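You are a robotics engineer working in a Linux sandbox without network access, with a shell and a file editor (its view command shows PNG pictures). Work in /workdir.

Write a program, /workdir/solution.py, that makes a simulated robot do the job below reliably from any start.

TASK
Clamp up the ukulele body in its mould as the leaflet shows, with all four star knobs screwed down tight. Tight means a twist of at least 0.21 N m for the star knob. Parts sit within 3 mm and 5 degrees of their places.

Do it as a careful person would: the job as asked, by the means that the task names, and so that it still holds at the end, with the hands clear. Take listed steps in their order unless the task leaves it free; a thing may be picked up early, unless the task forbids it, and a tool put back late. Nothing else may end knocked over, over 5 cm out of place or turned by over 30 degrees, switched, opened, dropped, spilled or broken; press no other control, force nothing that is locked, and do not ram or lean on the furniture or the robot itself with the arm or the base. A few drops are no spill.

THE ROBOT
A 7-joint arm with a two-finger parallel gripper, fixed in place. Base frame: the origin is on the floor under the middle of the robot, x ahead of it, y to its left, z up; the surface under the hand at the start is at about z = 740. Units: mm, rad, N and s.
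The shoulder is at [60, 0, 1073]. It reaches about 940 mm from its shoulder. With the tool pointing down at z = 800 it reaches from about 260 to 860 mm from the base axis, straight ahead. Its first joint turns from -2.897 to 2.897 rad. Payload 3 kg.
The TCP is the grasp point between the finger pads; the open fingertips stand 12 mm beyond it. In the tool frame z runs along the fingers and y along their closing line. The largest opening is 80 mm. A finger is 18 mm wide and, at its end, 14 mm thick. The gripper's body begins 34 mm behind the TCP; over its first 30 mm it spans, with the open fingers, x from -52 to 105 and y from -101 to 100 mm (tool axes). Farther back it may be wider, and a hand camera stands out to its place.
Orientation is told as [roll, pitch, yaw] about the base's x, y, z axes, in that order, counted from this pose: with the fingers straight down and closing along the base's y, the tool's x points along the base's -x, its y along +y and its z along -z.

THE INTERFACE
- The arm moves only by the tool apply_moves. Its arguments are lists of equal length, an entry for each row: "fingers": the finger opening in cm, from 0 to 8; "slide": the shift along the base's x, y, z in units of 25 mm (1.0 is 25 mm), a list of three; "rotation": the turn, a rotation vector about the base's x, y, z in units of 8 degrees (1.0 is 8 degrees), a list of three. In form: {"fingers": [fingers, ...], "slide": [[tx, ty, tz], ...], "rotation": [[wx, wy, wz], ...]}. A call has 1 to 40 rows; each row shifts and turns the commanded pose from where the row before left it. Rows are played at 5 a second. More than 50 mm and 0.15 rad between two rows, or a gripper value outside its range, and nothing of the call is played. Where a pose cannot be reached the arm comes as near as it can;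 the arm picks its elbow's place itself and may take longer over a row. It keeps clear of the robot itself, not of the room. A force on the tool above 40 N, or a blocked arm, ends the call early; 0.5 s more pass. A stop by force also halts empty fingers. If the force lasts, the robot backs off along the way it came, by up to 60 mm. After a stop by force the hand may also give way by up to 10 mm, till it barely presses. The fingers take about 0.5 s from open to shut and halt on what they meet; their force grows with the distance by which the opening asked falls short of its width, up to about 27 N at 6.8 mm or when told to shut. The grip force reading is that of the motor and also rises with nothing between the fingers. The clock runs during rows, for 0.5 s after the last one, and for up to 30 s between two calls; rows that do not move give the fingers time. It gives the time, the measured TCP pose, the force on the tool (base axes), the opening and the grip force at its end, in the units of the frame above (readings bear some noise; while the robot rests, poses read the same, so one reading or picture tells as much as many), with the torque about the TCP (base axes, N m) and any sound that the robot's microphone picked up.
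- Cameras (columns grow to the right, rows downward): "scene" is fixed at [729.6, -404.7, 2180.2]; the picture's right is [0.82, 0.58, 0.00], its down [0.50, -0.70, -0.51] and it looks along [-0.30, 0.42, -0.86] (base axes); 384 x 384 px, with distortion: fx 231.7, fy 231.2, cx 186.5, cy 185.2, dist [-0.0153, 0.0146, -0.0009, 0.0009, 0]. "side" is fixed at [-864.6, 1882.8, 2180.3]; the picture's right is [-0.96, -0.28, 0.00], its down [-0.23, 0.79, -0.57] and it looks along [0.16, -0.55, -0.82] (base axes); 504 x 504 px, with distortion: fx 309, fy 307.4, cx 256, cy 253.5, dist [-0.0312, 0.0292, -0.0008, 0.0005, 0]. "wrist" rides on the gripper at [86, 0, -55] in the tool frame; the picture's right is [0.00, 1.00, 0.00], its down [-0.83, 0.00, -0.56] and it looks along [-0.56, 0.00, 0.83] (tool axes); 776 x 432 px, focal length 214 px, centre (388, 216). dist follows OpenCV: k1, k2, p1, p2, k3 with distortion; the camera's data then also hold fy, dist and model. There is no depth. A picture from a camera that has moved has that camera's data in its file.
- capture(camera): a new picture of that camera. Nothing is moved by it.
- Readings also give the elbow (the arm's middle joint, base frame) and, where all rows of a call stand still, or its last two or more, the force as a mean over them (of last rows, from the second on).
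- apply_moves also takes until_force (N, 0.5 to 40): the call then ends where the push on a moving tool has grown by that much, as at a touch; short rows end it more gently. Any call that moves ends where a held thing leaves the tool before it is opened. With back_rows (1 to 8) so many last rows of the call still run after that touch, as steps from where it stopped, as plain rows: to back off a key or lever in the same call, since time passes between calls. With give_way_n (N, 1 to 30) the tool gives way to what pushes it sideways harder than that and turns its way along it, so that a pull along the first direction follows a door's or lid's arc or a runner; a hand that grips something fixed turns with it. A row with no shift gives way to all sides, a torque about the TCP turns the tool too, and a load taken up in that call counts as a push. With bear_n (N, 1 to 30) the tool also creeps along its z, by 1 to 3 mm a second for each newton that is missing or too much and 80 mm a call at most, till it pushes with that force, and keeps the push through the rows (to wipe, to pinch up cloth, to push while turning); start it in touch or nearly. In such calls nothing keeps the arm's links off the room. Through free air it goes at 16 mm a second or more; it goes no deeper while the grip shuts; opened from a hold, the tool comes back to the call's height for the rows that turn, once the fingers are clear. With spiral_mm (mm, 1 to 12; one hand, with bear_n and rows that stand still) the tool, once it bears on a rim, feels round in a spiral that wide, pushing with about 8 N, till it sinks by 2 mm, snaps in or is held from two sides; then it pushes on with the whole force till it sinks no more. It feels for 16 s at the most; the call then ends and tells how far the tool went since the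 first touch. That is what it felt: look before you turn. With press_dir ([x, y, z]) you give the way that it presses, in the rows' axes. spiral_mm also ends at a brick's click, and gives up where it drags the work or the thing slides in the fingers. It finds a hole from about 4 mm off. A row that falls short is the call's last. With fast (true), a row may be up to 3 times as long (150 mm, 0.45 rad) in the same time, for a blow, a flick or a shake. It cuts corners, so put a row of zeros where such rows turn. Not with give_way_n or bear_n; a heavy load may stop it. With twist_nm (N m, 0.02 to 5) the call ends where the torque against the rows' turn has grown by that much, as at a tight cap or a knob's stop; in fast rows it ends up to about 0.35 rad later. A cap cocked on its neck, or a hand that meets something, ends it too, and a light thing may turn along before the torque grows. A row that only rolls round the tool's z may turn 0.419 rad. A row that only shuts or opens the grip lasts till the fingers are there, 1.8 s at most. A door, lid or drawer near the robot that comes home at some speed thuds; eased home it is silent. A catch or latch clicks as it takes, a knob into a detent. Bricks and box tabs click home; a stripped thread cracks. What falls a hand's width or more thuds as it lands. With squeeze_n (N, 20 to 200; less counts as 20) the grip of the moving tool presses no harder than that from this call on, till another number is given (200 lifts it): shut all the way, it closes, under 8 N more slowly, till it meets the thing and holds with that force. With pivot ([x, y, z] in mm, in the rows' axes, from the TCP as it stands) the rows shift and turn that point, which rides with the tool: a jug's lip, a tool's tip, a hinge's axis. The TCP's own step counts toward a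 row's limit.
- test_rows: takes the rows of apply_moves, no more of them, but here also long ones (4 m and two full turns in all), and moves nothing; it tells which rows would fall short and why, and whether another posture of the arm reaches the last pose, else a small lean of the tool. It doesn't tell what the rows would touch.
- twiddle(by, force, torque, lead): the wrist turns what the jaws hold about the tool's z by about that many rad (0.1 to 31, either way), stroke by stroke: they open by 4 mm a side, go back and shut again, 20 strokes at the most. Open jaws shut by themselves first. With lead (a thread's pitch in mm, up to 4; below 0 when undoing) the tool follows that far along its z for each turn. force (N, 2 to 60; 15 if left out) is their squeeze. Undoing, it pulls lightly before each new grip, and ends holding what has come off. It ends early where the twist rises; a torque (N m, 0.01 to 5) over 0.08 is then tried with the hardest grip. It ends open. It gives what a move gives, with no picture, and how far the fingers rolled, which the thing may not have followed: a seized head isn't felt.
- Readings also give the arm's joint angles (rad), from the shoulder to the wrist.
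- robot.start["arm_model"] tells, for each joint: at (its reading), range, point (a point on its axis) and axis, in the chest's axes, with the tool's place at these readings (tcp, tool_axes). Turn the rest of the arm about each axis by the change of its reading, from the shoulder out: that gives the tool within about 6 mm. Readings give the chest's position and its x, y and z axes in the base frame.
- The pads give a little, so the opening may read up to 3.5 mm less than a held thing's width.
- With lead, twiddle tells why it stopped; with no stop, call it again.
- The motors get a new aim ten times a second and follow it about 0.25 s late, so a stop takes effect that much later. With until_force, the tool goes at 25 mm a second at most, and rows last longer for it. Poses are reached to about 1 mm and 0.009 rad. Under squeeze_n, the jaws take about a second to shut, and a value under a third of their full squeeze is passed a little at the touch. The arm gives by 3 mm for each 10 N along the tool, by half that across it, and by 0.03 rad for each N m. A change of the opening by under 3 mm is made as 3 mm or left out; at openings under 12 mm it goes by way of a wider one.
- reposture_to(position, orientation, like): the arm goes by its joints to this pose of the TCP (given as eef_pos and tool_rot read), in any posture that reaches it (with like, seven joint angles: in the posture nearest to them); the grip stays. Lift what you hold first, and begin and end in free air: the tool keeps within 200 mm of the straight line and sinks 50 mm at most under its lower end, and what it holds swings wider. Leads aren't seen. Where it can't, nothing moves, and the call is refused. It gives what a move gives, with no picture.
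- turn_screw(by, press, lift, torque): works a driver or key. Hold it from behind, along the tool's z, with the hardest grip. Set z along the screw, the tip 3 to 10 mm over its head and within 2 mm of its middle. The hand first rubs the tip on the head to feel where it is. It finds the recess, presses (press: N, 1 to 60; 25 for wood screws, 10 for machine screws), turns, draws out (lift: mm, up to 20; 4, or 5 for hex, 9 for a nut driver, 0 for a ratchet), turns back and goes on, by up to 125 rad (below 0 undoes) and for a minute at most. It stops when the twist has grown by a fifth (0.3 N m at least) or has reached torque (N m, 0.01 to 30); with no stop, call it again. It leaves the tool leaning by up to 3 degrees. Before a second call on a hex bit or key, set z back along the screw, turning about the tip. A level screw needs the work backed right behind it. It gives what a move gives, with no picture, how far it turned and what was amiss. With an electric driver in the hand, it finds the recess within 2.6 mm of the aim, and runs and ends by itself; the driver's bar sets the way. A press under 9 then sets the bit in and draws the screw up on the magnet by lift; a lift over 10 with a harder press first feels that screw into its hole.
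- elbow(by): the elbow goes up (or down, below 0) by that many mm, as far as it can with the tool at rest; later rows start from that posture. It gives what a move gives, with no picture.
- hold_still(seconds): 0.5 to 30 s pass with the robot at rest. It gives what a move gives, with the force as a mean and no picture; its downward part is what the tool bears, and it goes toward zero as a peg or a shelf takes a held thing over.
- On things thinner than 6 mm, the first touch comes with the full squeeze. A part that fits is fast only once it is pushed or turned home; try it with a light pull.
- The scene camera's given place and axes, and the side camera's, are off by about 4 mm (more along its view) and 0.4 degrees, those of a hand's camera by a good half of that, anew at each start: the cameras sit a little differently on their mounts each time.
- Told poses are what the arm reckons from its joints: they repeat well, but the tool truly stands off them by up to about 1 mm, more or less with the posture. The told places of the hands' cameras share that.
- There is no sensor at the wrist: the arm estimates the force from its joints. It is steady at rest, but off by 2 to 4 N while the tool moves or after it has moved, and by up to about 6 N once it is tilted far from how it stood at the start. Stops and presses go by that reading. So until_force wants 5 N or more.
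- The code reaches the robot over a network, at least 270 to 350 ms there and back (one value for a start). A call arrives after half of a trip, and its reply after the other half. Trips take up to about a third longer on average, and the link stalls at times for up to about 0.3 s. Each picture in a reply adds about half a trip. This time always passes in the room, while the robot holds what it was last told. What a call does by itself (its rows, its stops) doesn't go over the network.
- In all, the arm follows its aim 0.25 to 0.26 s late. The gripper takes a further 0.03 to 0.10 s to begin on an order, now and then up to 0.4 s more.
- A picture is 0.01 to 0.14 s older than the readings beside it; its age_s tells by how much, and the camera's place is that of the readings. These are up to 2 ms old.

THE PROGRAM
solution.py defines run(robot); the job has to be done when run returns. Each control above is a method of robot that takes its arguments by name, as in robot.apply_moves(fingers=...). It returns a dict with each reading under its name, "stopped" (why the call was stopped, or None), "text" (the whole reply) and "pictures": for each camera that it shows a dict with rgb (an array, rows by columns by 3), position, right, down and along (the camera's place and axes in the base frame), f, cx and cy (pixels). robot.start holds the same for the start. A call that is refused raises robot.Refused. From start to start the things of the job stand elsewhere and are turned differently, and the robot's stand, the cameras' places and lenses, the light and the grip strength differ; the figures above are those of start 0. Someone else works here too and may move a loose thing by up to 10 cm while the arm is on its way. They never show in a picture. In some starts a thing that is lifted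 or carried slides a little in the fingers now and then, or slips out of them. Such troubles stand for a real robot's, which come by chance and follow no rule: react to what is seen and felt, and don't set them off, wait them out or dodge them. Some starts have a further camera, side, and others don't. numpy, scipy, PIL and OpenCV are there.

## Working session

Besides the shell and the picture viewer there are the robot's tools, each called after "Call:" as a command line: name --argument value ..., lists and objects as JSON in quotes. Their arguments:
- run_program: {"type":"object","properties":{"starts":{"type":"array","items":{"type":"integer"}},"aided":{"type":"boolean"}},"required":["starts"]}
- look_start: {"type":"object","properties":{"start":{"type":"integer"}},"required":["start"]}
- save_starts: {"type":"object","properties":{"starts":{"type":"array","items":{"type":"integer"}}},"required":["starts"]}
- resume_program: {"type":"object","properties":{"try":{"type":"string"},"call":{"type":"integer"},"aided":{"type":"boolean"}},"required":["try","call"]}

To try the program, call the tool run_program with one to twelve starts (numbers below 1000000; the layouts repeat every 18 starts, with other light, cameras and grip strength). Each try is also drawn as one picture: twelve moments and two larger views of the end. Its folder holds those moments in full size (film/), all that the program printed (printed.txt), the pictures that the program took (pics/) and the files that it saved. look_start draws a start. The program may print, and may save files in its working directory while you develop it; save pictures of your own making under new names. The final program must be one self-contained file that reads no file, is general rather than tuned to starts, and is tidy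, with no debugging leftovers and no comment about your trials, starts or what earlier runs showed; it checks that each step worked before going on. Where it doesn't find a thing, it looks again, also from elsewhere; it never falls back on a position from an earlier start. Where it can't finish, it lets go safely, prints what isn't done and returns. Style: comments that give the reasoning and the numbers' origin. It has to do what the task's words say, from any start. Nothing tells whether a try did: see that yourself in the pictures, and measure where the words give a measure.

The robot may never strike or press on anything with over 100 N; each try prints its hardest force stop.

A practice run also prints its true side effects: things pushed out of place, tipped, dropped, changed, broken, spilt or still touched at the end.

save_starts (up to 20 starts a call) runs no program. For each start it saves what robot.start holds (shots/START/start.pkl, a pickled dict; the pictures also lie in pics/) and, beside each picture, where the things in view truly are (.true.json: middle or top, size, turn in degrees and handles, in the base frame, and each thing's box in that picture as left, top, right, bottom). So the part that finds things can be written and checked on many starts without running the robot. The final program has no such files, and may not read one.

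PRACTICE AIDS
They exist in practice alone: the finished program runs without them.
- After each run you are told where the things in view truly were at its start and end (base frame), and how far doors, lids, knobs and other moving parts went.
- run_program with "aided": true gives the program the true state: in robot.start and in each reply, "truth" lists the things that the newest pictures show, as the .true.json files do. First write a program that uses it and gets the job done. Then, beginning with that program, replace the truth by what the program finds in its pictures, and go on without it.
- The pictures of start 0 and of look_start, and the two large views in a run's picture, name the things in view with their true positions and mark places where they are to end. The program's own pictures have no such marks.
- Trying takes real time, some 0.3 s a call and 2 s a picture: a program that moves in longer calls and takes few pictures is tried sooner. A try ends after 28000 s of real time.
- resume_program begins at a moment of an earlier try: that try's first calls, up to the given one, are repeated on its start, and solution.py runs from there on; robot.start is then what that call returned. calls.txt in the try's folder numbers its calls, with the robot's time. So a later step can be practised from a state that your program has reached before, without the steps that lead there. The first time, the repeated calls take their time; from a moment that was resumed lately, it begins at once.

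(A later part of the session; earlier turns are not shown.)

Call:
run_program --starts '[13,31,49,85,103,121]'

```text
start 13: the program ran to its end; ended at 575 s after 240 calls; force stops 0; side effects: none; picture: runs/042_start13/film.png
truly, at the start (base frame, mm): bent side middle [627.0, -322.0, 778.0], turned 180.0 degrees; bent side middle [627.0, -208.0, 778.0], turned 180.0 degrees; neck block middle [785.0, -226.0, 778.0], turned -68.0 degrees; tail block middle [850.0, -128.0, 778.0], turned 120.0 degrees; waist spreader middle [894.0, -300.0, 749.0], turned -99.0 degrees; medium brace middle [775.0, -408.0, 766.0], turned -90.0 degrees; short brace middle [775.0, -325.0, 766.0], turned 0.0 degrees; long brace middle [595.0, -408.0, 766.0], turned -90.0 degrees; soundboard middle [660.0, 288.0, 768.0], turned 0.0 degrees; clamp bar middle [785.0, 20.0, 787.0], turned 0.0 degrees; clamp bar middle [837.0, 20.0, 787.0], turned 0.0 degrees; thick washer middle [570.0, 402.0, 764.0], turned -90.0 degrees; thick washer middle [640.0, 402.0, 764.0], turned -90.0 degrees; thick washer middle [710.0, 402.0, 764.0], turned -90.0 degrees; star knob middle [489.0, 501.0, 749.0], turned -85.0 degrees; star knob middle [474.0, 478.0, 755.0], turned -112.0 degrees
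truly, at the end (base frame, mm): bent side middle [670.0, 20.0, 787.0], turned -90.0 degrees; bent side middle [585.0, 20.0, 787.0], turned -90.0 degrees; neck block middle [628.0, -81.0, 787.0], turned -90.0 degrees; tail block middle [628.0, 125.0, 787.0], turned -91.0 degrees; waist spreader middle [628.0, -7.0, 774.0], turned -90.0 degrees; medium brace middle [775.0, -408.0, 766.0], turned -90.0 degrees; short brace middle [775.0, -325.0, 766.0], turned 0.0 degrees; long brace middle [595.0, -408.0, 766.0], turned -90.0 degrees; soundboard middle [660.0, 288.0, 768.0], turned 0.0 degrees; clamp bar middle [785.0, 20.0, 787.0], turned 0.0 degrees; clamp bar middle [837.0, 20.0, 787.0], turned 0.0 degrees; thick washer middle [780.0, 402.0, 764.0], turned -90.0 degrees; star knob middle [489.0, 501.0, 749.0], turned -85.0 degrees; star knob middle [474.0, 478.0, 755.0], turned -112.0 degrees; star knob middle [552.0, 496.0, 749.0], turned -177.0 degrees; star knob middle [780.0, 498.0, 753.0], turned -11.0 degrees
done

start 31: the program ran to its end; ended at 956 s after 349 calls; force stops 0; side effects: none; picture: runs/042_start31/film.png
truly, at the start (base frame, mm): bent side middle [627.0, -322.0, 778.0], turned -180.0 degrees; bent side middle [627.0, -207.0, 778.0], turned -180.0 degrees; neck block middle [785.0, -226.0, 778.0], turned -68.0 degrees; tail block middle [850.0, -128.0, 778.0], turned 120.0 degrees; waist spreader middle [894.0, -299.0, 749.0], turned -99.0 degrees; medium brace middle [775.0, -408.0, 766.0], turned -90.0 degrees; short brace middle [775.0, -325.0, 766.0], turned 0.0 degrees; long brace middle [595.0, -408.0, 766.0], turned -90.0 degrees; soundboard middle [660.0, 288.0, 768.0], turned 0.0 degrees; clamp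 bar middle [785.0, 20.0, 787.0], turned 0.0 degrees; clamp bar middle [837.0, 20.0, 787.0], turned 0.0 degrees; thick washer middle [570.0, 402.0, 764.0], turned -90.0 degrees; thick washer middle [640.0, 402.0, 764.0], turned -90.0 degrees; thick washer middle [710.0, 402.0, 764.0], turned -90.0 degrees; thick washer middle [780.0, 402.0, 764.0], turned -90.0 degrees; star knob middle [489.0, 502.0, 749.0], turned -85.0 degrees
truly, at the end (base frame, mm): bent side middle [671.0, 20.0, 787.0], turned -90.0 degrees; bent side middle [587.0, 20.0, 787.0], turned -90.0 degrees; neck block middle [628.0, -81.0, 787.0], turned -90.0 degrees; tail block middle [628.0, 125.0, 787.0], turned -90.0 degrees; waist spreader middle [903.0, -136.0, 749.0], turned -140.0 degrees; medium brace middle [775.0, -408.0, 766.0], turned -90.0 degrees; short brace middle [775.0, -325.0, 766.0], turned 0.0 degrees; long brace middle [595.0, -408.0, 766.0], turned -90.0 degrees; soundboard middle [660.0, 288.0, 768.0], turned 0.0 degrees; clamp bar middle [785.0, 20.0, 787.0], turned 0.0 degrees; clamp bar middle [837.0, 20.0, 787.0], turned 0.0 degrees; star knob middle [489.0, 502.0, 749.0], turned -85.0 degrees; star knob middle [474.0, 478.0, 755.0], turned -112.0 degrees; star knob middle [552.0, 496.0, 749.0], turned -177.0 degrees; star knob middle [780.0, 498.0, 753.0], turned -11.0 degrees; mould leaflet middle [1026.0, 31.0, 873.0], turned -88.0 degrees
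  ~~~~^^^
  File "solution.py", line 2167, in main
    for p in w.parts[:5]: w.install(p)
                          ~~~~~~~~~^^^
  File "solution.py", line 1987, in install
    raise Stuck(f"the {part.name} can't be got into its seat")
<run_path>.Stuck: the waist spreader can't be got into its seat

start 49: the program ran to its end; ended at 1037 s after 366 calls; force stops 0; side effects: none; picture: runs/042_start49/film.png
truly, at the start (base frame, mm): bent side middle [627.0, -322.0, 778.0], turned 180.0 degrees; bent side middle [627.0, -208.0, 778.0], turned 180.0 degrees; neck block middle [785.0, -226.0, 778.0], turned -68.0 degrees; tail block middle [850.0, -128.0, 778.0], turned 120.0 degrees; waist spreader middle [894.0, -300.0, 749.0], turned -99.0 degrees; medium brace middle [775.0, -408.0, 766.0], turned -90.0 degrees; short brace middle [775.0, -325.0, 766.0], turned 0.0 degrees; long brace middle [595.0, -408.0, 766.0], turned -90.0 degrees; soundboard middle [660.0, 288.0, 768.0], turned 0.0 degrees; clamp bar middle [785.0, 20.0, 787.0], turned 0.0 degrees; clamp bar middle [837.0, 20.0, 787.0], turned 0.0 degrees; thick washer middle [570.0, 402.0, 764.0], turned -90.0 degrees; thick washer middle [640.0, 402.0, 764.0], turned -90.0 degrees; thick washer middle [710.0, 402.0, 764.0], turned -90.0 degrees; thick washer middle [780.0, 402.0, 764.0], turned -90.0 degrees; star knob middle [489.0, 501.0, 749.0], turned -85.0 degrees
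truly, at the end (base frame, mm): bent side middle [671.0, 20.0, 787.0], turned -90.0 degrees; bent side middle [586.0, 20.0, 787.0], turned -90.0 degrees; neck block middle [628.0, -80.0, 787.0], turned -90.0 degrees; tail block middle [628.0, 125.0, 787.0], turned -91.0 degrees; waist spreader middle [906.0, -87.0, 749.0], turned -48.0 degrees; medium brace middle [775.0, -408.0, 766.0], turned -90.0 degrees; short brace middle [775.0, -325.0, 766.0], turned 0.0 degrees; long brace middle [595.0, -408.0, 766.0], turned -90.0 degrees; soundboard middle [660.0, 288.0, 768.0], turned 0.0 degrees; clamp bar middle [785.0, 20.0, 787.0], turned 0.0 degrees; clamp bar middle [837.0, 20.0, 787.0], turned 0.0 degrees; star knob middle [552.0, 496.0, 749.0], turned -177.0 degrees; mould leaflet middle [1026.0, 30.0, 873.0], turned -88.0 degrees; mould workboard middle [675.0, 20.0, 759.0], turned -90.0 degrees; body mould middle [628.0, 20.0, 800.0], turned -90.0 degrees; packing board middle [775.0, 20.0, 441.0], turned -90.0 degrees
  ~~~~^^^
  File "solution.py", line 2167, in main
    for p in w.parts[:5]: w.install(p)
                          ~~~~~~~~~^^^
  File "solution.py", line 1987, in install
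    raise Stuck(f"the {part.name} can't be got into its seat")
<run_path>.Stuck: the waist spreader can't be got into its seat

start 85: the program ran to its end; ended at 814 s after 320 calls; force stops 0; side effects: none; picture: runs/042_start85/film.png
truly, at the start (base frame, mm): bent side middle [627.0, -322.0, 778.0], turned 180.0 degrees; bent side middle [627.0, -208.0, 778.0], turned 180.0 degrees; neck block middle [785.0, -226.0, 778.0], turned -68.0 degrees; tail block middle [850.0, -128.0, 778.0], turned 120.0 degrees; waist spreader middle [894.0, -300.0, 749.0], turned -99.0 degrees; medium brace middle [775.0, -408.0, 766.0], turned -90.0 degrees; short brace middle [775.0, -325.0, 766.0], turned 0.0 degrees; long brace middle [595.0, -408.0, 766.0], turned -90.0 degrees; soundboard middle [660.0, 288.0, 768.0], turned 0.0 degrees; clamp bar middle [785.0, 20.0, 787.0], turned 0.0 degrees; clamp bar middle [837.0, 20.0, 787.0], turned 0.0 degrees; thick washer middle [570.0, 402.0, 764.0], turned -90.0 degrees; thick washer middle [640.0, 402.0, 764.0], turned -90.0 degrees; thick washer middle [710.0, 402.0, 764.0], turned -90.0 degrees; thick washer middle [780.0, 402.0, 764.0], turned -90.0 degrees; star knob middle [489.0, 501.0, 749.0], turned -85.0 degrees
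truly, at the end (base frame, mm): bent side middle [671.0, 20.0, 787.0], turned -90.0 degrees; bent side middle [586.0, 21.0, 787.0], turned -90.0 degrees; neck block middle [628.0, -80.0, 787.0], turned -90.0 degrees; tail block middle [628.0, 124.0, 787.0], turned -90.0 degrees; waist spreader middle [629.0, -7.0, 774.0], turned -90.0 degrees; medium brace middle [775.0, -408.0, 766.0], turned -90.0 degrees; short brace middle [775.0, -325.0, 766.0], turned 0.0 degrees; soundboard middle [660.0, 288.0, 768.0], turned 0.0 degrees; clamp bar middle [785.0, 20.0, 787.0], turned 0.0 degrees; clamp bar middle [837.0, 20.0, 787.0], turned 0.0 degrees; thick washer middle [780.0, 402.0, 764.0], turned -90.0 degrees; star knob middle [489.0, 501.0, 749.0], turned -85.0 degrees; star knob middle [474.0, 478.0, 755.0], turned -112.0 degrees; star knob middle [552.0, 496.0, 749.0], turned -177.0 degrees; star knob middle [780.0, 498.0, 753.0], turned -11.0 degrees; body mould middle [628.0, 20.0, 800.0], turned -90.0 degrees
truly, parts that move: care kit box right side turns from 90 (shut) to 0 (open) degrees: 0 at the start, 0 to 0 on the way, 0 at the end
done

start 103: the program ran to its end; ended at 861 s after 321 calls; force stops 0; side effects: none; picture: runs/042_start103/film.png
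truly, at the start (base frame, mm): bent side middle [627.0, -322.0, 778.0], turned -180.0 degrees; bent side middle [627.0, -207.0, 778.0], turned -180.0 degrees; neck block middle [785.0, -226.0, 778.0], turned -68.0 degrees; tail block middle [850.0, -128.0, 778.0], turned 120.0 degrees; waist spreader middle [894.0, -299.0, 749.0], turned -99.0 degrees; medium brace middle [775.0, -408.0, 766.0], turned -90.0 degrees; short brace middle [775.0, -325.0, 766.0], turned 0.0 degrees; long brace middle [595.0, -408.0, 766.0], turned -90.0 degrees; soundboard middle [660.0, 288.0, 768.0], turned 0.0 degrees; clamp bar middle [785.0, 20.0, 787.0], turned 0.0 degrees; clamp bar middle [837.0, 20.0, 787.0], turned 0.0 degrees; thick washer middle [570.0, 402.0, 764.0], turned -90.0 degrees; thick washer middle [640.0, 402.0, 764.0], turned -90.0 degrees; thick washer middle [710.0, 402.0, 764.0], turned -90.0 degrees; thick washer middle [780.0, 402.0, 764.0], turned -90.0 degrees; star knob middle [489.0, 502.0, 749.0], turned -85.0 degrees
truly, at the end (base frame, mm): bent side middle [671.0, 20.0, 787.0], turned -90.0 degrees; bent side middle [587.0, 20.0, 787.0], turned -90.0 degrees; neck block middle [628.0, -80.0, 787.0], turned -91.0 degrees; tail block middle [628.0, 125.0, 787.0], turned -90.0 degrees; waist spreader middle [915.0, -377.0, 749.0], turned -22.0 degrees; medium brace middle [775.0, -408.0, 766.0], turned -90.0 degrees; short brace middle [775.0, -325.0, 766.0], turned 0.0 degrees; long brace middle [595.0, -408.0, 766.0], turned -90.0 degrees; soundboard middle [660.0, 288.0, 768.0], turned 0.0 degrees; clamp bar middle [785.0, 20.0, 787.0], turned 0.0 degrees; clamp bar middle [837.0, 20.0, 787.0], turned 0.0 degrees; thick washer middle [780.0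, 402.0, 764.0], turned -90.0 degrees; star knob middle [489.0, 502.0, 749.0], turned -85.0 degrees; star knob middle [474.0, 478.0, 755.0], turned -112.0 degrees; star knob middle [552.0, 496.0, 749.0], turned -177.0 degrees; star knob middle [780.0, 498.0, 753.0], turned -11.0 degrees
  ~~~~^^^
  File "solution.py", line 2167, in main
    for p in w.parts[:5]: w.install(p)
                          ~~~~~~~~~^^^
  File "solution.py", line 1987, in install
    raise Stuck(f"the {part.name} can't be got into its seat")
<run_path>.Stuck: the waist spreader can't be got into its seat

start 121: the program ran to its end; ended at 3017 s after 1264 calls; force stops 0; side effects: mould side b is still touched; picture: runs/042_start121/film.png
truly, at the start (base frame, mm): bent side middle [627.0, -322.0, 778.0], turned 180.0 degrees; bent side middle [627.0, -208.0, 778.0], turned 180.0 degrees; neck block middle [785.0, -226.0, 778.0], turned -68.0 degrees; tail block middle [850.0, -128.0, 778.0], turned 120.0 degrees; waist spreader middle [894.0, -300.0, 749.0], turned -99.0 degrees; medium brace middle [775.0, -408.0, 766.0], turned -90.0 degrees; short brace middle [775.0, -325.0, 766.0], turned 0.0 degrees; long brace middle [595.0, -408.0, 766.0], turned -90.0 degrees; soundboard middle [660.0, 288.0, 768.0], turned 0.0 degrees; clamp bar middle [785.0, 20.0, 787.0], turned 0.0 degrees; clamp bar middle [837.0, 20.0, 787.0], turned 0.0 degrees; thick washer middle [570.0, 402.0, 764.0], turned -90.0 degrees; thick washer middle [640.0, 402.0, 764.0], turned -90.0 degrees; thick washer middle [710.0, 402.0, 764.0], turned -90.0 degrees; thick washer middle [780.0, 402.0, 764.0], turned -90.0 degrees; star knob middle [489.0, 501.0, 749.0], turned -85.0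 degrees
truly, at the end (base frame, mm): bent side middle [659.0, 11.0, 787.0], turned -98.0 degrees; bent side middle [586.0, 19.0, 827.0], turned -90.0 degrees; neck block middle [784.0, -227.0, 778.0], turned -68.0 degrees; tail block middle [849.0, -129.0, 778.0], turned 120.0 degrees; waist spreader middle [894.0, -300.0, 749.0], turned -99.0 degrees; medium brace middle [774.0, -409.0, 766.0], turned -90.0 degrees; short brace middle [774.0, -326.0, 766.0], turned 0.0 degrees; long brace middle [594.0, -409.0, 766.0], turned -90.0 degrees; soundboard middle [659.0, 287.0, 768.0], turned 0.0 degrees; clamp bar middle [784.0, 19.0, 787.0], turned 0.0 degrees; clamp bar middle [836.0, 19.0, 787.0], turned 0.0 degrees; thick washer middle [709.0, 401.0, 764.0], turned -90.0 degrees; thick washer middle [779.0, 401.0, 764.0], turned -90.0 degrees; star knob middle [489.0, 501.0, 749.0], turned -85.0 degrees; star knob middle [474.0, 478.0, 755.0], turned -112.0 degrees; star knob middle [552.0, 496.0, 749.0], turned -177.0 degrees
       ~~~~^^^
  File "solution.py", line 2167, in main
    for p in w.parts[:5]: w.install(p)
                          ~~~~~~~~~^^^
  File "solution.py", line 1987, in install
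    raise Stuck(f"the {part.name} can't be got into its seat")
<run_path>.Stuck: the bent side can't be got into its seat
```

```bash
cd /workdir; for r in runs/042_*; do echo $r; awk '/== tail block/{f=1} f' $r/log.txt | grep "drag \|dragged\|found\|plan\|gripped\|TROUBLE\|==\|SOUND" | sed 's/ grip \[.*\] tilt/ tilt/' | cut -c1-130; done
```

```text
runs/042_start103
[38 c145 416s] == tail block 0.96 0.97 [-0.34  0.13  0.6   0.03 -0.02  0.02] [-0.32 -0.71  1.88  0.78 -0.09 -0.  ]
[38 c145 430s] drag 137.76 [-10.   100.     0.44] -84.32 -6.46 66 [-19.96  20.66  -7.24] [10.59 36.67] 42.36
[38 c145 430s] plan waist spreader stops dragging cost -137.76 tilt [42.36 42.36]
[39 c148 433s] TROUBLE the waist spreader isn't where it was 66.2 [ 221.92 -327.68  806.9 ] , 1.23, -0.319, 0.024, -2.878] | elbow
[42 c159 455s] found waist spreader 0.93 at [ 287.7 -397.2  749.3] up [ 0.  1. -0.] x [0.27 0.96 0.  ]
[42 c159 462s] TROUBLE can't get a grip on the waist spreader 80.1 [ 225.11 -257.88  848.1 ] 72, 1.103, 0.077, 0.686, 0.738] | elb
[45 c168 484s] found waist spreader 0.95 at [ 287.6 -397.2  749.3] up [ 0.  1. -0.] x [0.28 0.96 0.  ]
[45 c168 491s] TROUBLE can't get a grip on the waist spreader 80.1 [ 231.83 -346.48  849.2 ] 265, 0.808, 0.127, 0.74, 0.349] | elb
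[48 c177 510s] found waist spreader 0.91 at [ 287.8 -397.3  749.3] up [ 0.  1. -0.] x [0.28 0.96 0.  ]
[48 c177 517s] TROUBLE can't get a grip on the waist spreader 80.1 [ 237.23 -341.67  848.8 ] 98, 0.696, 0.124, 0.813, 0.473] | elb
[51 c186 538s] found waist spreader 0.98 at [ 288.4 -397.2  749.3] up [ 0.  1. -0.] x [0.28 0.96 0.  ]
[51 c186 540s] TROUBLE can't get a grip on the waist spreader 80.1 [ 223.73 -358.98  849.2 ] 8, 0.888, 0.148, 0.681, 0.079] | elbo
[54 c195 565s] found waist spreader 0.95 at [ 287.8 -397.2  749.3] up [ 0.  1. -0.] x [0.28 0.96 0.  ]
[54 c195 570s] TROUBLE can't get a grip on the waist spreader 80.1 [ 232.83 -347.88  849.  ] 291, 0.784, 0.157, 0.752, 0.34] | elb
[57 c204 592s] found waist spreader 0.96 at [ 287.8 -397.3  749.3] up [ 0.  1. -0.] x [0.28 0.96 0.  ]
[57 c204 598s] TROUBLE can't get a grip on the waist spreader 80.1 [ 237.43 -342.27  848.3 ] 26, 0.672, 0.143, 0.827, 0.473] | elb
[60 c213 612s] found waist spreader 0.97 at [ 288.3 -397.3  749.3] up [ 0.  1. -0.] x [0.28 0.96 0.  ]
[60 c213 616s] TROUBLE can't get a grip on the waist spreader 80.1 [ 223.73 -359.18  848.6 ] 97, 0.88, 0.176, 0.688, 0.065] | elbo
[63 c222 636s] found waist spreader 0.94 at [ 287.9 -397.2  749.3] up [ 0.  1. -0.] x [0.28 0.96 0.  ]
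[63 c222 639s] TROUBLE can't get a grip on the waist spreader 80.1 [ 232.83 -346.98  848.6 ] 33, 0.799, 0.216, 0.744, 0.323] | elb
[66 c231 658s] found waist spreader 0.97 at [ 287.7 -397.1  749.3] up [ 0.  1. -0.] x [0.28 0.96 0.  ]
[66 c231 664s] TROUBLE can't get a grip on the waist spreader 80.1 [ 238.03 -341.97  848.5 ] .363, 0.654, 0.19, 0.84, 0.463] | elb
[69 c240 684s] found waist spreader 0.97 at [ 288.5 -397.5  749.3] up [ 0.  1. -0.] x [0.28 0.96 0.  ]
[69 c240 688s] TROUBLE can't get a grip on the waist spreader 80.1 [ 223.63 -359.58  849.  ] 57, 0.888, 0.251, 0.684, 0.04] | elbo
[72 c249 706s] found waist spreader 0.95 at [ 287.9 -397.4  749.3] up [ 0.  1. -0.] x [0.28 0.96 0.  ]
[72 c249 709s] TROUBLE can't get a grip on the waist spreader 80.1 [ 232.33 -347.68  848.6 ] 56, 0.789, 0.243, 0.756, 0.312] | elb
[75 c258 729s] found waist spreader 0.97 at [ 287.8 -397.3  749.3] up [ 0.  1. -0.] x [0.28 0.96 0.  ]
[75 c258 731s] TROUBLE can't get a grip on the waist spreader 80.1 [ 238.13 -341.77  848.8 ] 421, 0.648, 0.257, 0.848, 0.45] | elb
[78 c267 750s] found waist spreader 0.98 at [ 288.2 -397.3  749.3] up [ 0.  1. -0.] x [0.28 0.96 0.  ]
[78 c267 753s] TROUBLE can't get a grip on the waist spreader 80.1 [ 222.73 -359.08  848.7 ] 9, 0.899, 0.284, 0.681, 0.021] | elbo
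[81 c276 772s] found waist spreader 0.9 at [ 287.6 -397.   749.3] up [ 0.  1. -0.] x [0.28 0.96 0.  ]
[81 c276 775s] TROUBLE can't get a grip on the waist spreader 80.1 [ 232.33 -347.08  849.  ] .41, 0.791, 0.307, 0.759, 0.29] | elb
[84 c285 790s] found waist spreader 0.94 at [ 288.1 -397.2  749.3] up [ 0.  1. -0.] x [0.28 0.96 0.  ]
[84 c285 794s] TROUBLE can't get a grip on the waist spreader 80.1 [ 237.63 -341.47  848.6 ] 429, 0.691, 0.272, 0.82, 0.436] | elb
[87 c294 809s] found waist spreader 0.97 at [ 288.2 -397.3  749.3] up [ 0.  1. -0.] x [0.28 0.96 0.  ]
[87 c294 812s] TROUBLE can't get a grip on the waist spreader 80.1 [ 223.93 -358.58  848.  ] 37, 0.871, 0.351, 0.707, 0.002] | elb
[90 c303 827s] found waist spreader 0.95 at [ 287.7 -397.3  749.3] up [ 0.  1. -0.] x [0.28 0.96 0.  ]
[90 c303 832s] TROUBLE can't get a grip on the waist spreader 80.1 [ 232.73 -347.38  848.7 ] 47, 0.773, 0.349, 0.775, 0.279] | elb
[93 c312 848s] found waist spreader 0.97 at [ 288.1 -397.6  749.3] up [ 0.  1. -0.] x [0.28 0.96 0.  ]
[93 c312 851s] TROUBLE can't get a grip on the waist spreader 80.1 [ 238.03 -341.97  848.4 ] 82, 0.656, 0.339, 0.845, 0.421] | elb
[96 c321 863s] found waist spreader 0.97 at [ 288.2 -397.5  749.3] up [ 0.  1. -0.] x [0.29 0.96 0.  ]
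[96 c321 864s] TROUBLE can't get a grip on the waist spreader 80.1 [ 223.83 -360.08  848.8 ] 5, 0.871, 0.398, 0.705, -0.016] | elb
runs/042_start121
runs/042_start13
[38 c145 400s] == tail block 0.94 0.94 [-0.25 -0.32  0.71  0.03 -0.01 -0.15] [-0.26 -1.42  2.42  0.79 -0.1  -0.68]
[38 c145 412s] drag 141.39 [  0.   100.     0.52] -83.77 -2.76 66 [-20.26  20.66  -5.8 ] [ 9.58 24.29] 42.36
[38 c145 412s] plan waist spreader stops dragging cost -141.39 tilt [42.36 42.36]
[39 c151 418s]   dragged [-2.4 -2.3  6.6] [-0.93 -2.43 -0.46  0.21 -0.42 -0.51] [-0.69  1.48  0.72  0.96 -0.57  0.25 -3.41]
[42 c162 435s] found waist spreader 0.87 at [ 261.9 -223.3  749.3] up [ 0.  1. -0.] x [0.11 0.99 0.  ]
[42 c162 441s] plan waist spreader stops anyhow cost 13.67 tilt [32.56 32.56]
[43 c168 447s]   gripped 28.4 [ 2.1 -1.6  4.5] [ 0.42 -0.41  1.69  0.23 -0.14  0.39]
[48 c187 477s] found waist spreader 0.91 at [ -93.3 -270.3  762. ] up [-0.  1. -0.] x [ 0.85  0.52 -0.  ]
[48 c187 481s] plan waist spreader stops 2 cost 13.26 tilt [36. 54.]
[49 c193 486s]   gripped 23.8 [ 0.1 -1.6  1.2] [ 0.13 -0.27 -0.26 -0.12  0.07 -0.01]
[51 c203 504s] plan waist spreader stops 1 cost 5.38 tilt [54. 36.]
[52 c209 508s]   gripped 18.5 [-3.1 -1.7  0.8] [-0.27  0.25 -0.19 -0.16  0.13  0.17]
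[54 c219 518s] plan waist spreader stops 0 cost 1.73 tilt [0. 0.]
[55 c225 522s]   gripped 18.5 [-1.7  0.4 -1.4] [ 0.03 -0.15 -0.25 -0.04  0.06 -0.1 ]
[58 c240 535s] == waist spreader 0.97 0.97 [ 0.08  0.22  0.18 -0.    0.02 -0.22] [-0.69  0.18  1.06 -0.18  0.65 -0.24]
runs/042_start31
[39 c160 419s] == tail block 0.96 0.96 [ 0.32 -0.    0.59 -0.03 -0.02 -0.05] [ 0.37 -0.62  1.44  0.18 -0.2  -0.36]
[39 c160 425s] drag 140.99 [  0.   100.     0.52] -83.64 -3.03 66 [-20.28  20.66  -5.71] [ 9.99 24.65] 42.36
[39 c160 425s] plan waist spreader stops dragging cost -140.99 tilt [42.36 42.36]
[40 c166 430s]   dragged [-1.6 -0.9  4.4] [-1.59 -2.76 -0.46  0.61 -0.1   0.08] [-0.73  1.53  0.83  0.94 -0.73  0.3  -3.36]
[43 c177 451s] found waist spreader 0.96 at [ 267.2 -224.5  749.3] up [0. 1. 0.] x [-0.01  1.    0.  ]
[43 c177 469s] drag 84.36 [10.   70.    0.17] -40.64 -22.37 66 [-20.75  20.7   -2.96] [20.93 21.21] 34.48
[43 c177 469s] plan waist spreader stops dragging cost -84.36 tilt [34.48 34.48]
[44 c185 478s]   dragged [-2.  -3.8  7.4] [-0.34 -0.94 -0.1   0.28 -0.1   0.06] [-0.39  1.34  0.35  0.95 -0.08  0.34 -3.44]
[47 c196 500s] found waist spreader 0.97 at [ 275.5 -156.4  749.3] up [0. 1. 0.] x [-0.11  0.99  0.  ]
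[47 c196 510s] TROUBLE can't get a grip on the waist spreader 79.9 [ 236.83 -136.26  867.9 ] 9, 0.855, 0.349, 1.096, 0.208] | elbo
[50 c205 532s] found waist spreader 0.96 at [ 275.4 -156.4  749.3] up [0. 1. 0.] x [-0.11  0.99  0.  ]
[50 c205 544s] TROUBLE can't get a grip on the waist spreader 79.9 [ 237.43 -134.16  867.4 ] 7, 0.841, 0.333, 1.103, 0.321] | elbo
[53 c214 566s] found waist spreader 0.97 at [ 275.2 -156.7  749.3] up [0. 1. 0.] x [-0.11  0.99  0.  ]
[53 c214 578s] TROUBLE can't get a grip on the waist spreader 79.9 [ 242.73 -127.16  867.8 ] 3, 0.728, 0.295, 1.161, 0.559] | elbo
[56 c223 599s] found waist spreader 0.97 at [ 275.7 -156.4  749.3] up [0. 1. 0.] x [-0.11  0.99  0.  ]
[56 c223 609s] TROUBLE can't get a grip on the waist spreader 79.9 [ 234.83 -138.26  867.6 ] 93, 0.885, 0.265, 1.072, 0.23] | elbo
[59 c232 622s] found waist spreader 0.97 at [ 275.2 -156.3  749.3] up [0. 1. 0.] x [-0.11  0.99  0.  ]
[59 c232 630s] TROUBLE can't get a grip on the waist spreader 79.9 [ 236.73 -134.06  868.2 ] 271, 0.85, 0.23, 1.093, 0.354] | elbo
[62 c241 649s] found waist spreader 0.96 at [ 275.2 -156.5  749.3] up [0. 1. 0.] x [-0.11  0.99  0.  ]
[62 c241 654s] TROUBLE can't get a grip on the waist spreader 79.9 [ 242.03 -126.26  867.7 ] 7, 0.754, 0.206, 1.141, 0.583] | elbo
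[65 c250 676s] found waist spreader 0.96 at [ 275.3 -156.4  749.3] up [0. 1. 0.] x [-0.11  0.99  0.  ]
[65 c250 687s] TROUBLE can't get a grip on the waist spreader 79.9 [ 234.43 -138.36  867.7 ] 1, 0.876, 0.171, 1.075, 0.265] | elbo
[68 c259 703s] found waist spreader 0.97 at [ 275.4 -156.4  749.3] up [0. 1. 0.] x [-0.11  0.99  0.  ]
[68 c259 711s] TROUBLE can't get a grip on the waist spreader 79.9 [ 236.73 -133.96  868.2 ] 87, 0.867, 0.145, 1.073, 0.38] | elbo
[71 c268 726s] found waist spreader 0.96 at [ 275.1 -156.6  749.3] up [0. 1. 0.] x [-0.11  0.99  0.  ]
[71 c268 736s] TROUBLE can't get a grip on the waist spreader 79.9 [ 243.23 -127.06  868.1 ] 4, 0.737, 0.099, 1.143, 0.614] | elbo
[74 c277 753s] found waist spreader 0.95 at [ 275.4 -156.4  749.3] up [0. 1. 0.] x [-0.11  0.99  0.  ]
[74 c277 761s] TROUBLE can't get a grip on the waist spreader 79.9 [ 234.93 -138.26  867.4 ] 8, 0.864, 0.045, 1.079, 0.307] | elbo
[77 c286 778s] found waist spreader 0.96 at [ 275.6 -156.4  749.3] up [0. 1. 0.] x [-0.11  0.99  0.  ]
[77 c286 785s] TROUBLE can't get a grip on the waist spreader 79.9 [ 237.53 -134.26  867.9 ] 72, 0.846, 0.03, 1.084, 0.415] | elbo
[80 c295 800s] found waist spreader 0.96 at [ 275.6 -156.6  749.3] up [0. 1. 0.] x [-0.11  0.99  0.  ]
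[80 c295 806s] TROUBLE can't get a grip on the waist spreader 79.9 [ 242.53 -127.16  867.7 ] 3, 0.719, 0.003, 1.159, 0.639] | elbo
[83 c304 821s] found waist spreader 0.96 at [ 275.5 -156.4  749.3] up [0. 1. 0.] x [-0.11  0.99  0.  ]
[83 c304 825s] TROUBLE can't get a grip on the waist spreader 79.9 [ 235.53 -137.86  867.5 ] , 0.864, -0.045, 1.077, 0.335] | elbo
[86 c313 842s] found waist spreader 0.97 at [ 275.5 -156.4  749.3] up [0. 1. 0.] x [-0.11  0.99  0.  ]
[86 c313 846s] TROUBLE can't get a grip on the waist spreader 79.9 [ 237.73 -134.06  867.7 ] 7, 0.831, -0.056, 1.096, 0.45] | elbo
[89 c322 862s] found waist spreader 0.97 at [ 275.4 -156.5  749.3] up [0. 1. 0.] x [-0.11  0.99  0.  ]
[89 c322 869s] TROUBLE can't get a grip on the waist spreader 79.9 [ 242.63 -127.36  867.2 ] , 0.737, -0.073, 1.147, 0.665] | elbo
[92 c331 880s] found waist spreader 0.96 at [ 275.6 -156.5  749.3] up [0. 1. 0.] x [-0.11  0.99  0.  ]
[92 c331 885s] TROUBLE can't get a grip on the waist spreader 79.9 [ 235.63 -138.26  867.9 ] , 0.846, -0.141, 1.094, 0.368] | elbo
[95 c340 897s] found waist spreader 0.97 at [ 275.2 -156.4  749.3] up [0. 1. 0.] x [-0.11  0.99  0.  ]
[95 c340 901s] TROUBLE can't get a grip on the waist spreader 79.9 [ 238.13 -134.46  867.2 ] , 0.822, -0.143, 1.101, 0.475] | elbo
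[98 c349 913s] found waist spreader 0.96 at [ 275.4 -156.4  749.3] up [0. 1. 0.] x [-0.11  0.99  0.  ]
[98 c349 917s] TROUBLE can't get a grip on the waist spreader 79.9 [ 242.03 -126.36  868.  ] 19, 0.744, -0.18, 1.15, 0.698] | elbo
runs/042_start49
[37 c145 399s] == tail block 0.96 0.97 [ 0.57  0.5   0.47 -0.03  0.   -0.11] [ 0.61  0.13  1.03  0.05 -0.13 -0.53]
[37 c145 409s] drag 137.82 [-10.   100.     0.44] -84.17 -6.26 66 [-19.96  20.66  -7.27] [10.69 36.72] 42.36
[37 c145 409s] plan waist spreader stops dragging cost -137.82 tilt [42.36 42.36]
[38 c151 414s]   dragged [ 2.9 -4.8  3.3] [-1.51 -3.19 -0.06  0.56 -0.68 -0.33] [-0.7   1.4   0.64  1.1  -0.46  0.16 -3.42]
[41 c162 437s] found waist spreader 0.95 at [ 251.1 -224.6  749.3] up [-0.  1. -0.] x [ 0.1  1.  -0. ]
[41 c162 451s] drag 86.79 [ 0.   20.    0.17] -37.12 -14.08 66 [-20.7   20.7   -2.29] [37.5  36.45] 34.48
[41 c162 451s] plan waist spreader stops dragging cost -86.79 tilt [34.48 34.48]
[42 c170 459s]   dragged [ 0.2 -6.8  4.8] [ 0.88 -1.14 -0.1   0.8  -0.14  0.44] [-0.5   1.27  0.37  1.09 -0.12  0.27 -3.42]
[45 c181 479s] found waist spreader 0.94 at [ 249.  -205.   749.3] up [-0.  1. -0.] x [ 0.07  1.   -0.  ]
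[45 c181 496s] TROUBLE can't get a grip on the waist spreader 80.0 [ 214.92 -182.49  864.7 ] 1, 1.011, 0.386, 1.026, 0.175] | elbo
[48 c190 518s] found waist spreader 0.94 at [ 249.1 -205.1  749.3] up [-0.  1. -0.] x [ 0.07  1.   -0.  ]
[48 c190 535s] TROUBLE can't get a grip on the waist spreader 80.0 [ 229.84 -166.21  864.2 ] .517, 0.75, 0.428, 1.19, 0.84] | elbo
[51 c199 559s] found waist spreader 0.94 at [ 249.  -205.1  749.3] up [-0.  1. -0.] x [ 0.07  1.   -0.  ]
[51 c199 572s] TROUBLE can't get a grip on the waist spreader 80.0 [ 219.93 -174.1   864.8 ] 4, 0.923, 0.449, 1.098, 0.485] | elbo
[54 c208 596s] found waist spreader 0.94 at [ 249.1 -204.9  749.3] up [-0.  1. -0.] x [ 0.07  1.   -0.  ]
[54 c208 607s] TROUBLE can't get a grip on the waist spreader 80.0 [ 211.32 -183.49  864.4 ] 85, 1.035, 0.459, 1.03, 0.141] | elbo
[57 c217 626s] found waist spreader 0.92 at [ 249.  -205.   749.3] up [-0.  1. -0.] x [ 0.07  1.   -0.  ]
[57 c217 634s] TROUBLE can't get a grip on the waist spreader 80.0 [ 230.14 -166.41  864.3 ] 4, 0.733, 0.494, 1.208, 0.824] | elbo
[60 c228 649s] found waist spreader 0.94 at [ 249.3 -205.   749.3] up [-0.  1. -0.] x [ 0.07  1.   -0.  ]
[60 c228 666s] TROUBLE can't get a grip on the waist spreader 80.0 [ 220.83 -173.9   864.3 ] 3, 0.939, 0.103, 1.052, 0.611] | elbo
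[63 c237 684s] found waist spreader 0.94 at [ 249.1 -204.9  749.3] up [-0.  1. -0.] x [ 0.08  1.   -0.  ]
[63 c237 698s] TROUBLE can't get a grip on the waist spreader 80.0 [ 211.62 -183.59  864.7 ] 4, 1.049, 0.105, 0.984, 0.276] | elbo
[66 c246 715s] found waist spreader 0.95 at [ 249.1 -205.2  749.3] up [-0.  1. -0.] x [ 0.07  1.   -0.  ]
[66 c246 727s] TROUBLE can't get a grip on the waist spreader 80.0 [ 231.25 -165.31  863.7 ] 44, 0.742, 0.161, 1.168, 0.92] | elbo
[69 c255 743s] found waist spreader 0.94 at [ 249.1 -205.1  749.3] up [-0.  1. -0.] x [ 0.07  1.   -0.  ]
[69 c255 755s] TROUBLE can't get a grip on the waist spreader 80.0 [ 219.94 -173.    864.5 ] 54, 0.96, 0.086, 1.037, 0.616] | elbo
[72 c264 774s] found waist spreader 0.96 at [ 249.2 -204.9  749.3] up [-0.  1. -0.] x [ 0.08  1.   -0.  ]
[72 c264 782s] TROUBLE can't get a grip on the waist spreader 80.0 [ 212.12 -183.69  865.  ] 5, 1.044, 0.082, 0.988, 0.288] | elbo
[75 c273 799s] found waist spreader 0.93 at [ 249.2 -205.   749.3] up [-0.  1. -0.] x [ 0.07  1.   -0.  ]
[75 c273 807s] TROUBLE can't get a grip on the waist spreader 80.0 [ 231.24 -166.51  864.2 ] 3, 0.738, 0.141, 1.169, 0.923] | elbo
[78 c282 822s] found waist spreader 0.94 at [ 249.1 -205.1  749.3] up [-0.  1. -0.] x [ 0.07  1.   -0.  ]
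[78 c282 832s] TROUBLE can't get a grip on the waist spreader 80.0 [ 219.84 -173.1   864.2 ] 36, 0.953, 0.07, 1.044, 0.618] | elbo
[81 c291 848s] found waist spreader 0.96 at [ 249.5 -204.8  749.3] up [-0.  1. -0.] x [ 0.08  1.   -0.  ]
[81 c291 859s] drag 67.52 [10.   20.    0.17] -31.01 -18.28 46 [-31.36  20.61  -3.9 ] [42.51 29.3 ] 34.98
[81 c291 859s] plan waist spreader stops dragging cost -67.52 tilt [34.98 34.98]
[82 c299 866s]   dragged [-2.  -1.8  6.3] [-0.71 -1.04  0.29  0.12 -0.27  0.25] [-0.51  1.31  0.42  1.04 -0.12  0.31 -3.44]
[85 c310 878s] found waist spreader 0.93 at [ 259.1 -185.   749.3] up [ 0.  1. -0.] x [0.03 1.   0.  ]
[85 c310 885s] drag 79.64 [20.   60.    0.26] -34.03 -18.64 66 [-20.74  20.7   -2.75] [38.29 21.3 ] 34.48
[85 c310 885s] plan waist spreader stops dragging cost -79.64 tilt [34.48 34.48]
[86 c318 892s]   dragged [-0.8 -5.6  3.1] [ 0.15 -2.73  0.4   0.19 -0.31 -0.04] [-0.38  1.34  0.38  0.95 -0.11  0.34 -3.47]
[89 c329 903s] found waist spreader 0.97 at [ 277.1 -127.6  749.3] up [ 0.  1. -0.] x [-0.05  1.    0.  ]
[89 c329 910s] drag 81.5 [ 0.   20.    0.17] -41.36 -19.04 46 [-31.35  20.61  -4.82] [29.31 23.57] 34.98
[89 c329 910s] plan waist spreader stops dragging cost -81.5 tilt [34.98 34.98]
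[90 c337 916s]   dragged [ 2.  -4.5  6. ] [ 0.32 -1.08  0.39  0.17  0.14  0.16] [-0.4   1.34  0.42  0.97 -0.11  0.35 -3.45]
[93 c348 928s] found waist spreader 0.96 at [ 278.5 -107.6  749.3] up [ 0.  1. -0.] x [-0.07  1.    0.  ]
[93 c348 933s] TROUBLE can't get a grip on the waist spreader 80.0 [237.35 -90.22 864.4 ] 367, 0.902, 0.339, 1.073, 0.206] | elbow
[96 c357 945s] found waist spreader 0.97 at [ 278.7 -107.7  749.3] up [ 0.  1. -0.] x [-0.07  1.    0.  ]
[96 c357 950s] TROUBLE can't get a grip on the waist spreader 80.0 [241.25 -87.23 864.8 ] 363, 0.848, 0.319, 1.098, 0.328] | elbow
[99 c366 962s] found waist spreader 0.97 at [ 278.5 -107.8  749.3] up [ 0.  1. -0.] x [-0.07  1.    0.  ]
[99 c366 966s] TROUBLE can't get a grip on the waist spreader 80.0 [245.86 -80.13 865.  ] 347, 0.754, 0.284, 1.147, 0.562] | elbow
runs/042_start85
[40 c164 434s] == tail block 0.95 0.95 [-0.22 -0.1   0.36 -0.01 -0.01 -0.05] [-0.19 -0.49  0.88  0.13 -0.11 -0.29]
[40 c164 448s] drag 141.02 [  0.   100.     0.52] -83.34 -2.69 66 [-20.28  20.66  -5.71] [10.25 24.94] 42.36
[40 c164 448s] plan waist spreader stops dragging cost -141.02 tilt [42.36 42.36]
[41 c170 454s]   dragged [ 1.7 -1.8  4.4] [-0.9  -2.69 -0.86  0.47 -0.32  0.21] [-0.71  1.5   0.77  0.95 -0.62  0.27 -3.4 ]
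[44 c181 476s] found waist spreader 0.97 at [ 265.1 -224.6  749.3] up [ 0.  1. -0.] x [-0.01  1.    0.  ]
[44 c181 483s] TROUBLE can't get a grip on the waist spreader 80.1 [ 235.79 -186.69  867.9 ] 97, 0.581, 0.138, 1.23, 0.616] | elbo
[47 c190 507s] found waist spreader 0.97 at [ 265.4 -224.7  749.3] up [ 0.  1. -0.] x [-0.01  1.    0.  ]
[47 c190 512s] TROUBLE can't get a grip on the waist spreader 80.1 [ 226.89 -202.38  868.3 ] 115, 0.82, 0.08, 1.094, 0.297] | elbo
[50 c199 535s] found waist spreader 0.98 at [ 265.4 -224.5  749.3] up [ 0.  1. -0.] x [-0.  1.  0.]
[50 c199 545s] TROUBLE can't get a grip on the waist spreader 80.1 [ 229.79 -198.28  868.9 ] 6, 0.763, 0.058, 1.129, 0.412] | elbo
[53 c208 565s] found waist spreader 0.97 at [ 265.4 -224.7  749.3] up [ 0.  1. -0.] x [-0.01  1.    0.  ]
[53 c208 575s] TROUBLE can't get a grip on the waist spreader 80.1 [ 235.99 -191.29  868.6 ] 19, 0.627, 0.056, 1.196, 0.63] | elbo
[56 c217 591s] found waist spreader 0.96 at [ 265.6 -224.9  749.3] up [ 0.  1. -0.] x [-0.01  1.    0.  ]
[56 c217 611s] drag 84.41 [10.   70.    0.17] -38.95 -20.63 66 [-20.75  20.7   -3.03] [22.09 22.45] 34.48
[56 c217 611s] plan waist spreader stops dragging cost -84.41 tilt [34.48 34.48]
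[57 c225 619s]   dragged [-1.4 -4.   3.4] [ 0.3  -0.48 -0.5   0.36 -0.33  0.07] [-0.4   1.33  0.36  0.96 -0.09  0.33 -3.44]
[60 c236 637s] found waist spreader 0.97 at [ 273.6 -157.8  749.3] up [ 0.  1. -0.] x [-0.07  1.    0.  ]
[60 c236 645s] plan waist spreader stops anyhow cost 13.25 tilt [22. 22.]
[61 c244 651s]   gripped 24.1 [ 7.8 -0.7  0.5] [ 1.58  0.42  2.67  0.5  -0.3  -1.13]
[66 c265 683s] found waist spreader 0.96 at [ -65.5 -280.   762. ] up [0. 1. 0.] x [-0.44  0.9   0.  ]
[66 c265 689s] plan waist spreader stops 2 cost 11.01 tilt [45. 45.]
[67 c271 693s]   gripped 23.3 [ 0.8 -1.5  0.4] [ 0.58 -0.34  0.11 -0.07 -0.04  0.03]
[69 c283 708s] plan waist spreader stops 1 cost 5.38 tilt [54. 36.]
[70 c289 713s]   gripped 18.4 [ 0.2 -2.7 -1. ] [ 0.63 -0.7  -0.51  0.02  0.17 -0.35]
[72 c299 722s] plan waist spreader stops 0 cost 1.73 tilt [0. 0.]
[73 c305 725s]   gripped 18.2 [ 0.9 -1.9 -1.7] [-0.03 -0.31  0.25  0.13  0.04  0.08]
[76 c320 737s] == waist spreader 0.97 0.97 [ 0.01 -0.12 -0.12  0.    0.05 -0.11] [-0.17 -0.14  0.09 -0.07  0.39 -0.14]
```

```bash
cd /workdir && ls dev | head -100 && wc -l dev/[a-z]_*.py && ls runs | tail -12
```

```text
a_head.py
alltruth.pkl
b_shape.py
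base0.py
build.sh
c_parts.py
c_zkit.py
d_vision.py
e1.py
e2.py
e3.py
e4.py
e5.py
e6.py
e7.py
e8.py
e9.py
e_arm.py
f_find.py
f_plan.py
final.sh
fix0.pkl
g_cell.py
h_job.py
leaflets.pkl
lib.py
m1.py
m2.py
m3.py
m4.py
m5.py
m6.py
mkstate.py
mlib.py
mould.pkl
old_drag.txt
rep.sh
rep2.sh
sub.py
surv2.pkl
surveys.pkl
t1.py
t10.py
t11.py
t12.py
t13.py
t14.py
t15.py
t16.py
t17.py
t18.py
t19.py
t2.py
t20.py
t21.py
t22.py
t23.py
t24.py
t25.py
t26.py
t27.py
t28.py
t29.py
t3.py
t30.py
t31.py
t32.py
t33.py
t34.py
t35.py
t36.py
t37.py
t38.py
t39.py
t4.py
t40.py
t41.py
t42.py
t43.py
t44.py
t45.py
t46.py
t47.py
t48.py
t49.py
t5.py
t50.py
t51.py
t52.py
t53.py
t54.py
t55.py
t56.py
t57.py
t58.py
t59.py
t6.py
t60.py
t7.py
t8.py
   102 dev/a_head.py
   144 dev/b_shape.py
   101 dev/c_parts.py
   185 dev/c_zkit.py
   257 dev/d_vision.py
   348 dev/e_arm.py
   117 dev/f_find.py
   218 dev/f_plan.py
   226 dev/g_cell.py
   420 dev/h_job.py
    13 dev/z_run.py
  2131 total
036_start71
037_start63
038_start63
039_start67
040_start67
041_start67
042_start103
042_start121
042_start13
042_start31
042_start49
042_start85
```

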